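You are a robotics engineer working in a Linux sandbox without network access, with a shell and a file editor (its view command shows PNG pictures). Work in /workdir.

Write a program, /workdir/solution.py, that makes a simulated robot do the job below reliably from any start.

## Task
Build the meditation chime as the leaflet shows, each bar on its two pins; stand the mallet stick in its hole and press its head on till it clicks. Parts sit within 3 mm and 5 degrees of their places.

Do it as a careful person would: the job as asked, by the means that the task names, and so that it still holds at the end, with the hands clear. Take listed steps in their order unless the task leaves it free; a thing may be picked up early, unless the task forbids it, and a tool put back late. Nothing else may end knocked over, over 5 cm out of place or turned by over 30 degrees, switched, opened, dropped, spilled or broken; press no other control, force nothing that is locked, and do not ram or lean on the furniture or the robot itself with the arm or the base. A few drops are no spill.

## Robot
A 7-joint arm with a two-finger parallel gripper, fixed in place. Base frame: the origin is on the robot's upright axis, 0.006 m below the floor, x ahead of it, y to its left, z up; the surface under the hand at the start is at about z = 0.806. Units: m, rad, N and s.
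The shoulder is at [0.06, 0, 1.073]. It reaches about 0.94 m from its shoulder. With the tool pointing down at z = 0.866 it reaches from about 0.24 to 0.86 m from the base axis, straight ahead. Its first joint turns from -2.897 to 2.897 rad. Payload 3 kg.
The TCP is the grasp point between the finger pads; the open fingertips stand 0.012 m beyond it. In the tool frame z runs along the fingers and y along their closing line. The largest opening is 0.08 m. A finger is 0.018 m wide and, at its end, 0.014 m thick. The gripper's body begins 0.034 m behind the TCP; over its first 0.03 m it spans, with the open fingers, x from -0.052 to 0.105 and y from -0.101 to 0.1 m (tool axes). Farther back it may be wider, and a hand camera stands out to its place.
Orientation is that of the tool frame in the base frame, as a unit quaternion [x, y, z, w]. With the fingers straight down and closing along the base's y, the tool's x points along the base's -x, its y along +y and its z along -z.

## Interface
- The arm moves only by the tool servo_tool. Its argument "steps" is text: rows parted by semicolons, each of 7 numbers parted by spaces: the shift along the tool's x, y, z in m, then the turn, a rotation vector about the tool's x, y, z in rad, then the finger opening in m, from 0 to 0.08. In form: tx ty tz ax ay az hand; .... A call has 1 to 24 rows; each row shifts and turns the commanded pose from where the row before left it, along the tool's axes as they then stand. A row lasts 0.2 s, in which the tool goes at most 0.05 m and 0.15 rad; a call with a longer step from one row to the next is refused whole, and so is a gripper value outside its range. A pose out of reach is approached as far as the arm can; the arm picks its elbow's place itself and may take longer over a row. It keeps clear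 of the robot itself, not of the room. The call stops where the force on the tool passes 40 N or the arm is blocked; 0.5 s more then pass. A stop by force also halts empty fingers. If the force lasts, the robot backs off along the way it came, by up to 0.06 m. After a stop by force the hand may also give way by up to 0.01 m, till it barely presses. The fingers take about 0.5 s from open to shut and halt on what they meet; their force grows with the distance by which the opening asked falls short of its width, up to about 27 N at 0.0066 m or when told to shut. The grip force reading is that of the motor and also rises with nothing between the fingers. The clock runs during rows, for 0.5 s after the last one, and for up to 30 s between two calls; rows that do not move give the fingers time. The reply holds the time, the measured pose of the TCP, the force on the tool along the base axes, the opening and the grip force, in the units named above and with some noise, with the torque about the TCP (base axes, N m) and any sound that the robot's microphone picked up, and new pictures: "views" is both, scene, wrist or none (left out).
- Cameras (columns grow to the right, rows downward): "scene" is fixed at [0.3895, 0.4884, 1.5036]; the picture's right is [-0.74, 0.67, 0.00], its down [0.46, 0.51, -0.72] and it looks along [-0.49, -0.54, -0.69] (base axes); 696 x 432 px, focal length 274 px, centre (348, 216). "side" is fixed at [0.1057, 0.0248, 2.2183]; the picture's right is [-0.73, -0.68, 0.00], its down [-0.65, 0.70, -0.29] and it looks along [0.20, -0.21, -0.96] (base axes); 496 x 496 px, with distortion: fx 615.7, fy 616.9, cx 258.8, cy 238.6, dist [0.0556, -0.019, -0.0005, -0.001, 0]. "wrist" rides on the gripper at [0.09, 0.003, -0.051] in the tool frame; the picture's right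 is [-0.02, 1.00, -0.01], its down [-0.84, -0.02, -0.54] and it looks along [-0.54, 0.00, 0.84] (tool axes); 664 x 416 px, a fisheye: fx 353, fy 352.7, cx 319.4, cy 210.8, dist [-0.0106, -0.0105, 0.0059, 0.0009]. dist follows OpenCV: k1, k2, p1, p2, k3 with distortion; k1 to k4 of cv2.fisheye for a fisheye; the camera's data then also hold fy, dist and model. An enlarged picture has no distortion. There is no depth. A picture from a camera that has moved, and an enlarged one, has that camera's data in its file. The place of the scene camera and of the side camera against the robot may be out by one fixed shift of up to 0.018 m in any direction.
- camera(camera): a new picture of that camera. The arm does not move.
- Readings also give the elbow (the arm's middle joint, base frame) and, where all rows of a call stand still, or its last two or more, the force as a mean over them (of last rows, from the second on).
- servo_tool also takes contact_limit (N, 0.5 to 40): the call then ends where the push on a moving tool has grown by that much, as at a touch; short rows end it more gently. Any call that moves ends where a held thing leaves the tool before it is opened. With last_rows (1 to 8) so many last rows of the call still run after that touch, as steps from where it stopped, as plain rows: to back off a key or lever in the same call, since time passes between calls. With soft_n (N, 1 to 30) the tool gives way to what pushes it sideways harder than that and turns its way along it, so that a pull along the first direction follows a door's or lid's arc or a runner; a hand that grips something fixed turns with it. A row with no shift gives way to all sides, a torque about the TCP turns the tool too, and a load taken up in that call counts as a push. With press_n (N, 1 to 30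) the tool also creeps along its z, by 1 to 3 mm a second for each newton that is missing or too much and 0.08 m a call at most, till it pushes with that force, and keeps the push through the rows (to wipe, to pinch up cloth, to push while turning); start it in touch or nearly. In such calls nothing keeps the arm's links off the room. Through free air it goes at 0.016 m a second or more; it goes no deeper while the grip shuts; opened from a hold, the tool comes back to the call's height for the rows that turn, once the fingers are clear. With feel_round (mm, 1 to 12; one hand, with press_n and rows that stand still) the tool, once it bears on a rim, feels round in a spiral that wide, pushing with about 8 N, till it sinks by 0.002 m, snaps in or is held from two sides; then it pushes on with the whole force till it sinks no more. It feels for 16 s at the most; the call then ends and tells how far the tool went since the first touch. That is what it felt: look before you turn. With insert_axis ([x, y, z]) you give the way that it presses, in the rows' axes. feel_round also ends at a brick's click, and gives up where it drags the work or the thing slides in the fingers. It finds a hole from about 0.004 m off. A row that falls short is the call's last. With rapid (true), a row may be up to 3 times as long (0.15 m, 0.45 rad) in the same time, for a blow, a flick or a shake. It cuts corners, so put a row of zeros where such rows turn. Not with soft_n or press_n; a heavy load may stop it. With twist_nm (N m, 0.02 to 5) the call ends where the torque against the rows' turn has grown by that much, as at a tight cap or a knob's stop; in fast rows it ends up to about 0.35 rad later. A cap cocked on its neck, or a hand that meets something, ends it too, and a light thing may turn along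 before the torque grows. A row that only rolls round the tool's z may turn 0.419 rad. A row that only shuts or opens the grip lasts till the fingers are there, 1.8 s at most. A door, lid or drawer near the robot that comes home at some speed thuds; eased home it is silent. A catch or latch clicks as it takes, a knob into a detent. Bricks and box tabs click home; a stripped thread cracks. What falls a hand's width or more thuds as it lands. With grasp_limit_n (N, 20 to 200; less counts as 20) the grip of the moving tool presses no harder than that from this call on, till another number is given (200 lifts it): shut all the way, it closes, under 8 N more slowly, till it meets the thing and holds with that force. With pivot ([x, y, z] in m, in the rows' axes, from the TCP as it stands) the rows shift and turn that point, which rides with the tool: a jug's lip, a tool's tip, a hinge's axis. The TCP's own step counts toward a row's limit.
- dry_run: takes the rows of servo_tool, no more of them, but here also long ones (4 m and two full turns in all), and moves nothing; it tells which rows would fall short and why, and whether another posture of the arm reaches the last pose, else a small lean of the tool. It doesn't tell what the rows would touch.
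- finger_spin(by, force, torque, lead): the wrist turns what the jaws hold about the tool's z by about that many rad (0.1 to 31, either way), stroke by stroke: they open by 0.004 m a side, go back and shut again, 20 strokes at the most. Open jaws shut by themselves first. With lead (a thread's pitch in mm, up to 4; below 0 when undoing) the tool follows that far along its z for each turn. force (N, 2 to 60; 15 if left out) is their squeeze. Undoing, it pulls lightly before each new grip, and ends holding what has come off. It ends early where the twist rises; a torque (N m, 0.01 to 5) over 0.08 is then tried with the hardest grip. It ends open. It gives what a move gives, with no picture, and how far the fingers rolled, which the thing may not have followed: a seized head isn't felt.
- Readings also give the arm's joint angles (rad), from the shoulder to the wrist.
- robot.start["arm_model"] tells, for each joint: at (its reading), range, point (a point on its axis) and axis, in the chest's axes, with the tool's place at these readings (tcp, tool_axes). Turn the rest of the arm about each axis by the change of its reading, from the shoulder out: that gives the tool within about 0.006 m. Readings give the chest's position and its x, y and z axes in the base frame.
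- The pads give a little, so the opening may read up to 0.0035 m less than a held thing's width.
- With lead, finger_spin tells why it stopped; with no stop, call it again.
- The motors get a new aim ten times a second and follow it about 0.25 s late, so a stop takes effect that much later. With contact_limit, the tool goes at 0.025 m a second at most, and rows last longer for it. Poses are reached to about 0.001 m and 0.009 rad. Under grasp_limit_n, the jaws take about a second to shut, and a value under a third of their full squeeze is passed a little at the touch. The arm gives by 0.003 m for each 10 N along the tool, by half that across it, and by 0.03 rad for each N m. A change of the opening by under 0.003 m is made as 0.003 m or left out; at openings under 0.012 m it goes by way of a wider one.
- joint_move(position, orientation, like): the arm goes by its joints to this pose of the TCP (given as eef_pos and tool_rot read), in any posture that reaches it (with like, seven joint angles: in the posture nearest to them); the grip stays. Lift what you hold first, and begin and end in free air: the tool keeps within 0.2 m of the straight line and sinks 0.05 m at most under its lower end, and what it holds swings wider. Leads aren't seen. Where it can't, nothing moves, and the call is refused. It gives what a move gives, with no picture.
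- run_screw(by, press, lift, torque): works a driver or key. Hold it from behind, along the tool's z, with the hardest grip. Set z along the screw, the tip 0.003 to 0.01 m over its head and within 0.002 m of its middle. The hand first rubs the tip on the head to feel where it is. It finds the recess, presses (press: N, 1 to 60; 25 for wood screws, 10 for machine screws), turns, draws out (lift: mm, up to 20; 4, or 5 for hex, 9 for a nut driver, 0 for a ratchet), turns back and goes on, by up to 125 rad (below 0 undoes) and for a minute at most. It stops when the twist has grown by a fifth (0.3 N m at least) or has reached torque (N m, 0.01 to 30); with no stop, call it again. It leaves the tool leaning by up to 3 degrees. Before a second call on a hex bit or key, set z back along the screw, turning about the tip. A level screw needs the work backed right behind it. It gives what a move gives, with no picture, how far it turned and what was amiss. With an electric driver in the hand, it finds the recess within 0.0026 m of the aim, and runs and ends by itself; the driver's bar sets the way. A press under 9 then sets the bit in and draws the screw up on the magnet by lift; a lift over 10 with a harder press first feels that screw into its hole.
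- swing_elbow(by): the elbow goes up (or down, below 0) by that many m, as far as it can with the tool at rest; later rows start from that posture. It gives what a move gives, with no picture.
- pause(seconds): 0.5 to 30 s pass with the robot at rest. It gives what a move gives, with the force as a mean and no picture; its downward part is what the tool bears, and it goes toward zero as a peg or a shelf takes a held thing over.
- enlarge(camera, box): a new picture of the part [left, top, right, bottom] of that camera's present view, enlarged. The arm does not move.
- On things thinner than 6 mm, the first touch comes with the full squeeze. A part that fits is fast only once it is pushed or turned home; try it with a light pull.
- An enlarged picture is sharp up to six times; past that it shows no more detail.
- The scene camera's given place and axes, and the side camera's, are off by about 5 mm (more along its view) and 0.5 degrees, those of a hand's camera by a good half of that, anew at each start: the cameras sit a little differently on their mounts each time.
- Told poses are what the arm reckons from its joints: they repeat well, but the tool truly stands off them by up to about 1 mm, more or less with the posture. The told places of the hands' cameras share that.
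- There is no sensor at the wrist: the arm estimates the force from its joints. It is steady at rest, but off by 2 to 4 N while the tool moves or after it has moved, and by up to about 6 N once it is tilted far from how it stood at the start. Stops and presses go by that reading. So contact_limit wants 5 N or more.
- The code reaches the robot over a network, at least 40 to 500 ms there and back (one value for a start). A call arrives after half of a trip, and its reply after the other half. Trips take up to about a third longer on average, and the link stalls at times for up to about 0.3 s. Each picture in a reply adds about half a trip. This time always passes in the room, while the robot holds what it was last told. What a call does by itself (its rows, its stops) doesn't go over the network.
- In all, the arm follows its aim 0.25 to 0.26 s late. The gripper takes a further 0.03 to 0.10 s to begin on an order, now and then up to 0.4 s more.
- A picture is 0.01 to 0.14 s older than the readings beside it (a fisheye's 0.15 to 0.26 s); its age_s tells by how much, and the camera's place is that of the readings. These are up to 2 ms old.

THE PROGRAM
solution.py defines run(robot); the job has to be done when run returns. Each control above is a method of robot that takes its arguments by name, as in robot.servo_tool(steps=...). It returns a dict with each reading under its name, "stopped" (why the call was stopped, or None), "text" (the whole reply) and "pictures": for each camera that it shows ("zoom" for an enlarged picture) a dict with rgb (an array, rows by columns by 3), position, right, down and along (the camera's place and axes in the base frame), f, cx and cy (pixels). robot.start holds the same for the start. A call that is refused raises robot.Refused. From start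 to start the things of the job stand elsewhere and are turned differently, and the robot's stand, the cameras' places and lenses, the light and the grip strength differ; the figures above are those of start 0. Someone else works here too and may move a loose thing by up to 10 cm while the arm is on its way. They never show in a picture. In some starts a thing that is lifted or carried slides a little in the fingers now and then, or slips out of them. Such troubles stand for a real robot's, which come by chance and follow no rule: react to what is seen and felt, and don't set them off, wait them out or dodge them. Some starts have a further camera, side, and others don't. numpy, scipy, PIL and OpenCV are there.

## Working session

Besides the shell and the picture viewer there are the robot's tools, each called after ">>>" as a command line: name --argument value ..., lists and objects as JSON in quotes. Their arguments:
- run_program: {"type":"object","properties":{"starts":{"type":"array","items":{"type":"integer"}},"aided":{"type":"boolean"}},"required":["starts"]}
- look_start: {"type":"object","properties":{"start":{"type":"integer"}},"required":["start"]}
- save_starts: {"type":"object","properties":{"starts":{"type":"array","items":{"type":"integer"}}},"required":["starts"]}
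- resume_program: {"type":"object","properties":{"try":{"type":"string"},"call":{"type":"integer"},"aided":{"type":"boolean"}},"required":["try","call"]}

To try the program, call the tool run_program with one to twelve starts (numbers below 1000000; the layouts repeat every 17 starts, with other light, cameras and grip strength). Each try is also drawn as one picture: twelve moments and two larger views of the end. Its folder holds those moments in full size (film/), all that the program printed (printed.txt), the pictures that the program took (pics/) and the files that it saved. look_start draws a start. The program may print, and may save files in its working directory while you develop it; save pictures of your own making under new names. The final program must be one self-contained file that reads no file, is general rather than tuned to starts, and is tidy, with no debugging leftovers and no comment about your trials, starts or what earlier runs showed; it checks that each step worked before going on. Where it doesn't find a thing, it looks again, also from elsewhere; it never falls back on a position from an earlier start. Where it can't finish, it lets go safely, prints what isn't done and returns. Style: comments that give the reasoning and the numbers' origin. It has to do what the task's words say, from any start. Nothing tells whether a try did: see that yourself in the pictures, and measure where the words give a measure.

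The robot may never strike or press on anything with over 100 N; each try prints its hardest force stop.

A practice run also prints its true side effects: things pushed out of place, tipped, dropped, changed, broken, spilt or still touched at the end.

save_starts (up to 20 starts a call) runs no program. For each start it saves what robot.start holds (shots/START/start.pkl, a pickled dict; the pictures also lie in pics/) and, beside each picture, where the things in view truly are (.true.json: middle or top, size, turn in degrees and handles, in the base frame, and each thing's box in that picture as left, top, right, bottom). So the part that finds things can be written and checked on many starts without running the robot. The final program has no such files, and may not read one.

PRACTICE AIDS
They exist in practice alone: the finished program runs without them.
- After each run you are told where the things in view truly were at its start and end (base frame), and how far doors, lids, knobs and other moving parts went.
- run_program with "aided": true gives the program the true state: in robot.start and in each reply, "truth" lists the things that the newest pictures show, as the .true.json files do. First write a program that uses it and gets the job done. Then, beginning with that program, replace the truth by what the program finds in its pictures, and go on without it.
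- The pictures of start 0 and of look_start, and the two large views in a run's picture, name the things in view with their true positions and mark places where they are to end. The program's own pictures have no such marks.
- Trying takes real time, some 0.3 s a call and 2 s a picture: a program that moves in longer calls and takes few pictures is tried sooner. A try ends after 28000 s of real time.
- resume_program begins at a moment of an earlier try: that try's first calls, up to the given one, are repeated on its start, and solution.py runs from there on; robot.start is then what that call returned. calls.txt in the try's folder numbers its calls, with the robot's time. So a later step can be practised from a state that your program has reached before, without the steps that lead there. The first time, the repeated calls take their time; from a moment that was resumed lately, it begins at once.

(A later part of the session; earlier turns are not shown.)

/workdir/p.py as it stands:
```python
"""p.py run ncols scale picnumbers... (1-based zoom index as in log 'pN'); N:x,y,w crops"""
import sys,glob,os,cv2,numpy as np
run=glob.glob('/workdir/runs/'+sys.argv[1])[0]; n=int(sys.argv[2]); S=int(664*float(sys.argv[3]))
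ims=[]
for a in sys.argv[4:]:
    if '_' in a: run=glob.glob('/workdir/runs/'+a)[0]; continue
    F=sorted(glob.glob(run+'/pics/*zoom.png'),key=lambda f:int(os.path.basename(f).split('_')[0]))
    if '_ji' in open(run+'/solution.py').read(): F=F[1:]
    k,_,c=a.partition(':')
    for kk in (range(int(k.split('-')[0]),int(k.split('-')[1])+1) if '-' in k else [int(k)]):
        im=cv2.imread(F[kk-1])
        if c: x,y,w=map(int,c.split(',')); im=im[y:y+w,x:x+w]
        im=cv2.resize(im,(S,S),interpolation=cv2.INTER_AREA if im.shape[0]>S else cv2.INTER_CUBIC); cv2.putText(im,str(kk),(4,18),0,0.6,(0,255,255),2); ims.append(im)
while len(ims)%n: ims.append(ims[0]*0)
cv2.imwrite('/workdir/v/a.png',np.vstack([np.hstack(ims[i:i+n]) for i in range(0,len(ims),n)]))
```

View /workdir/v/a.png

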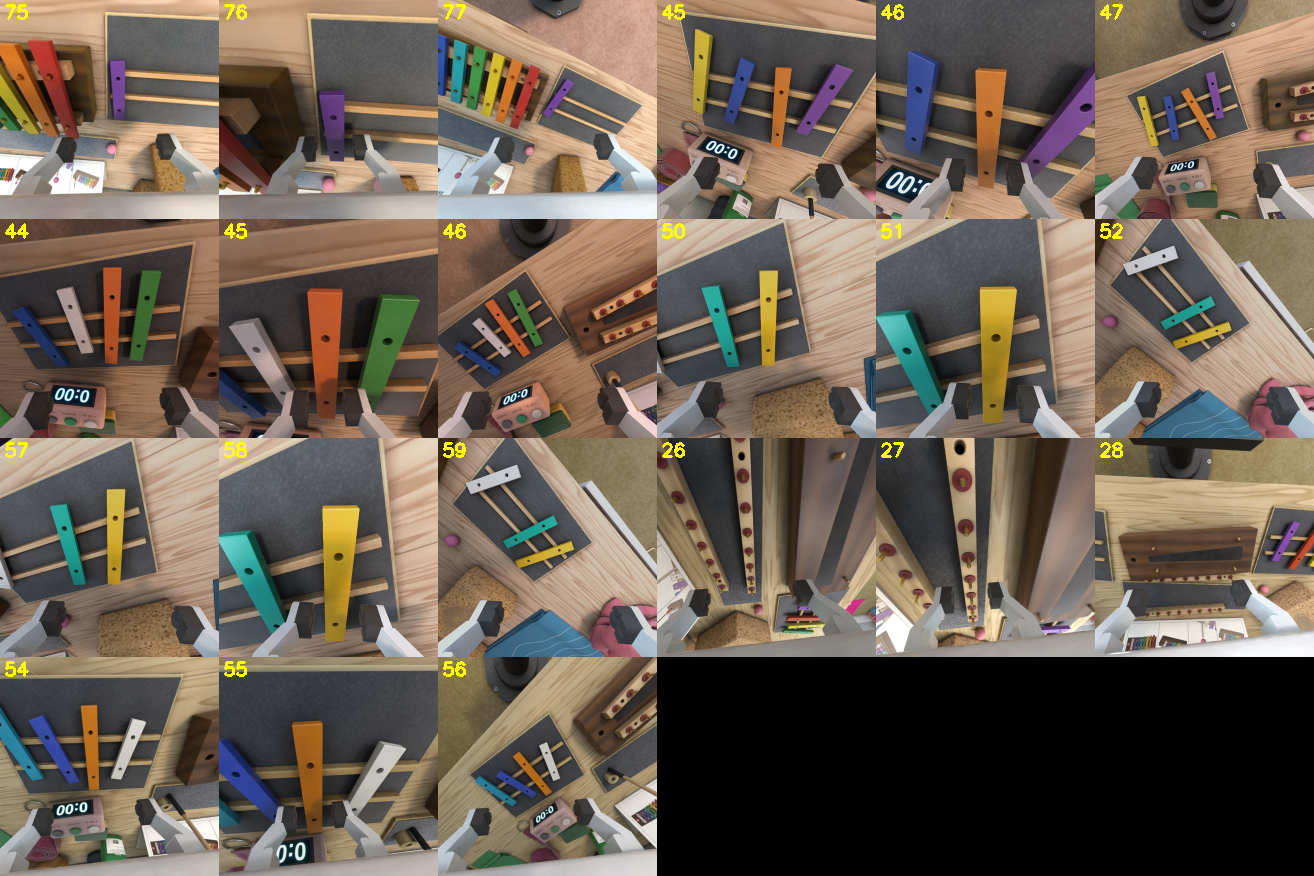

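```bash
cd /workdir && python3 - <<'EOF'
for s,ps in {409:[77],411:[47],415:[46],416:[52,59],418:[28,56],413:[101]}.items():
    L=[l.split() for l in open(f'/workdir/runs/065_start{s}/calls.txt')]
    E=[i for i,l in enumerate(L) if l[3]=='enlarge']
    for p in ps:
        a,b=E[p-2],E[p-1]
        print(s,p,[round(float(L[i][1])-float(L[i-1][1]),1) for i in range(a+1,b)])
EOF
python3 p.py 065_start408 4 0.48 107 065_start409 116 065_start410 108 065_start411 116 065_start412 108 065_start414 108 065_start415 115 065_start416 122 065_start417 108 065_start418 125 065_start419 110; cmp solution.py runs/065_start419/solution.py && echo same file
```

```text
409 77 [1.6, 1.4, 1.3, 3.1, 1.7, 2.4, 1.6, 1.7, 3.2]
411 47 [1.4, 1.0, 2.9, 1.5, 1.5, 1.5, 3.3]
415 46 [1.4, 2.9, 1.5, 2.2, 1.7, 1.5, 3.2]
416 52 [1.0, 2.6, 1.4, 1.6, 1.4, 4.2]
416 59 [1.1, 1.0, 1.0, 2.6, 1.4, 1.5, 1.4, 4.3]
418 28 [1.5, 1.2, 5.7, 1.2, 1.7, 2.3, 2.1, 1.7, 4.9]
418 56 [1.4, 2.9, 1.7, 1.7, 1.7, 3.7]
413 101 [1.9, 5.8, 2.6]
same file
```

View /workdir/v/a.png

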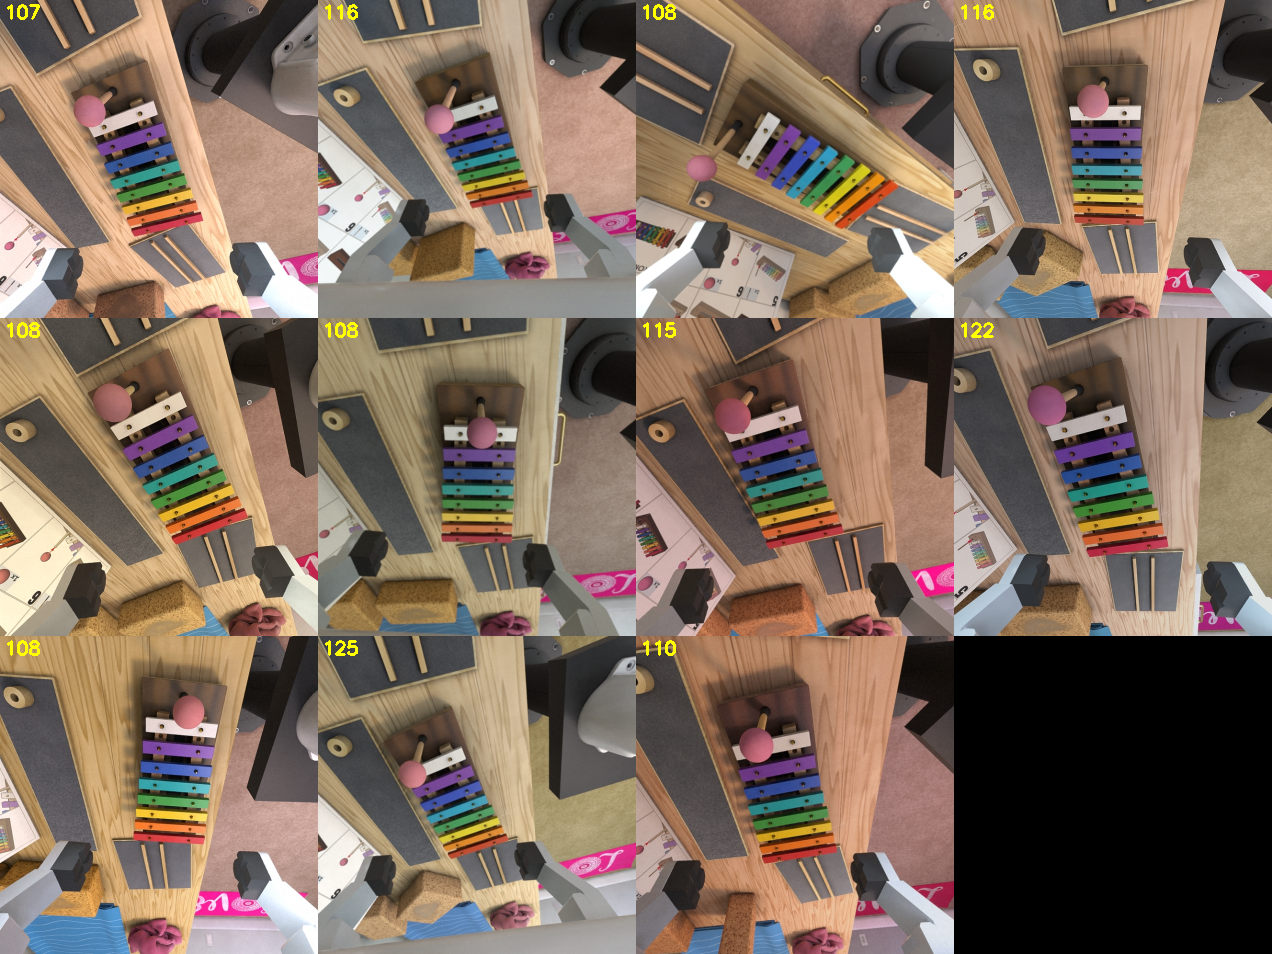

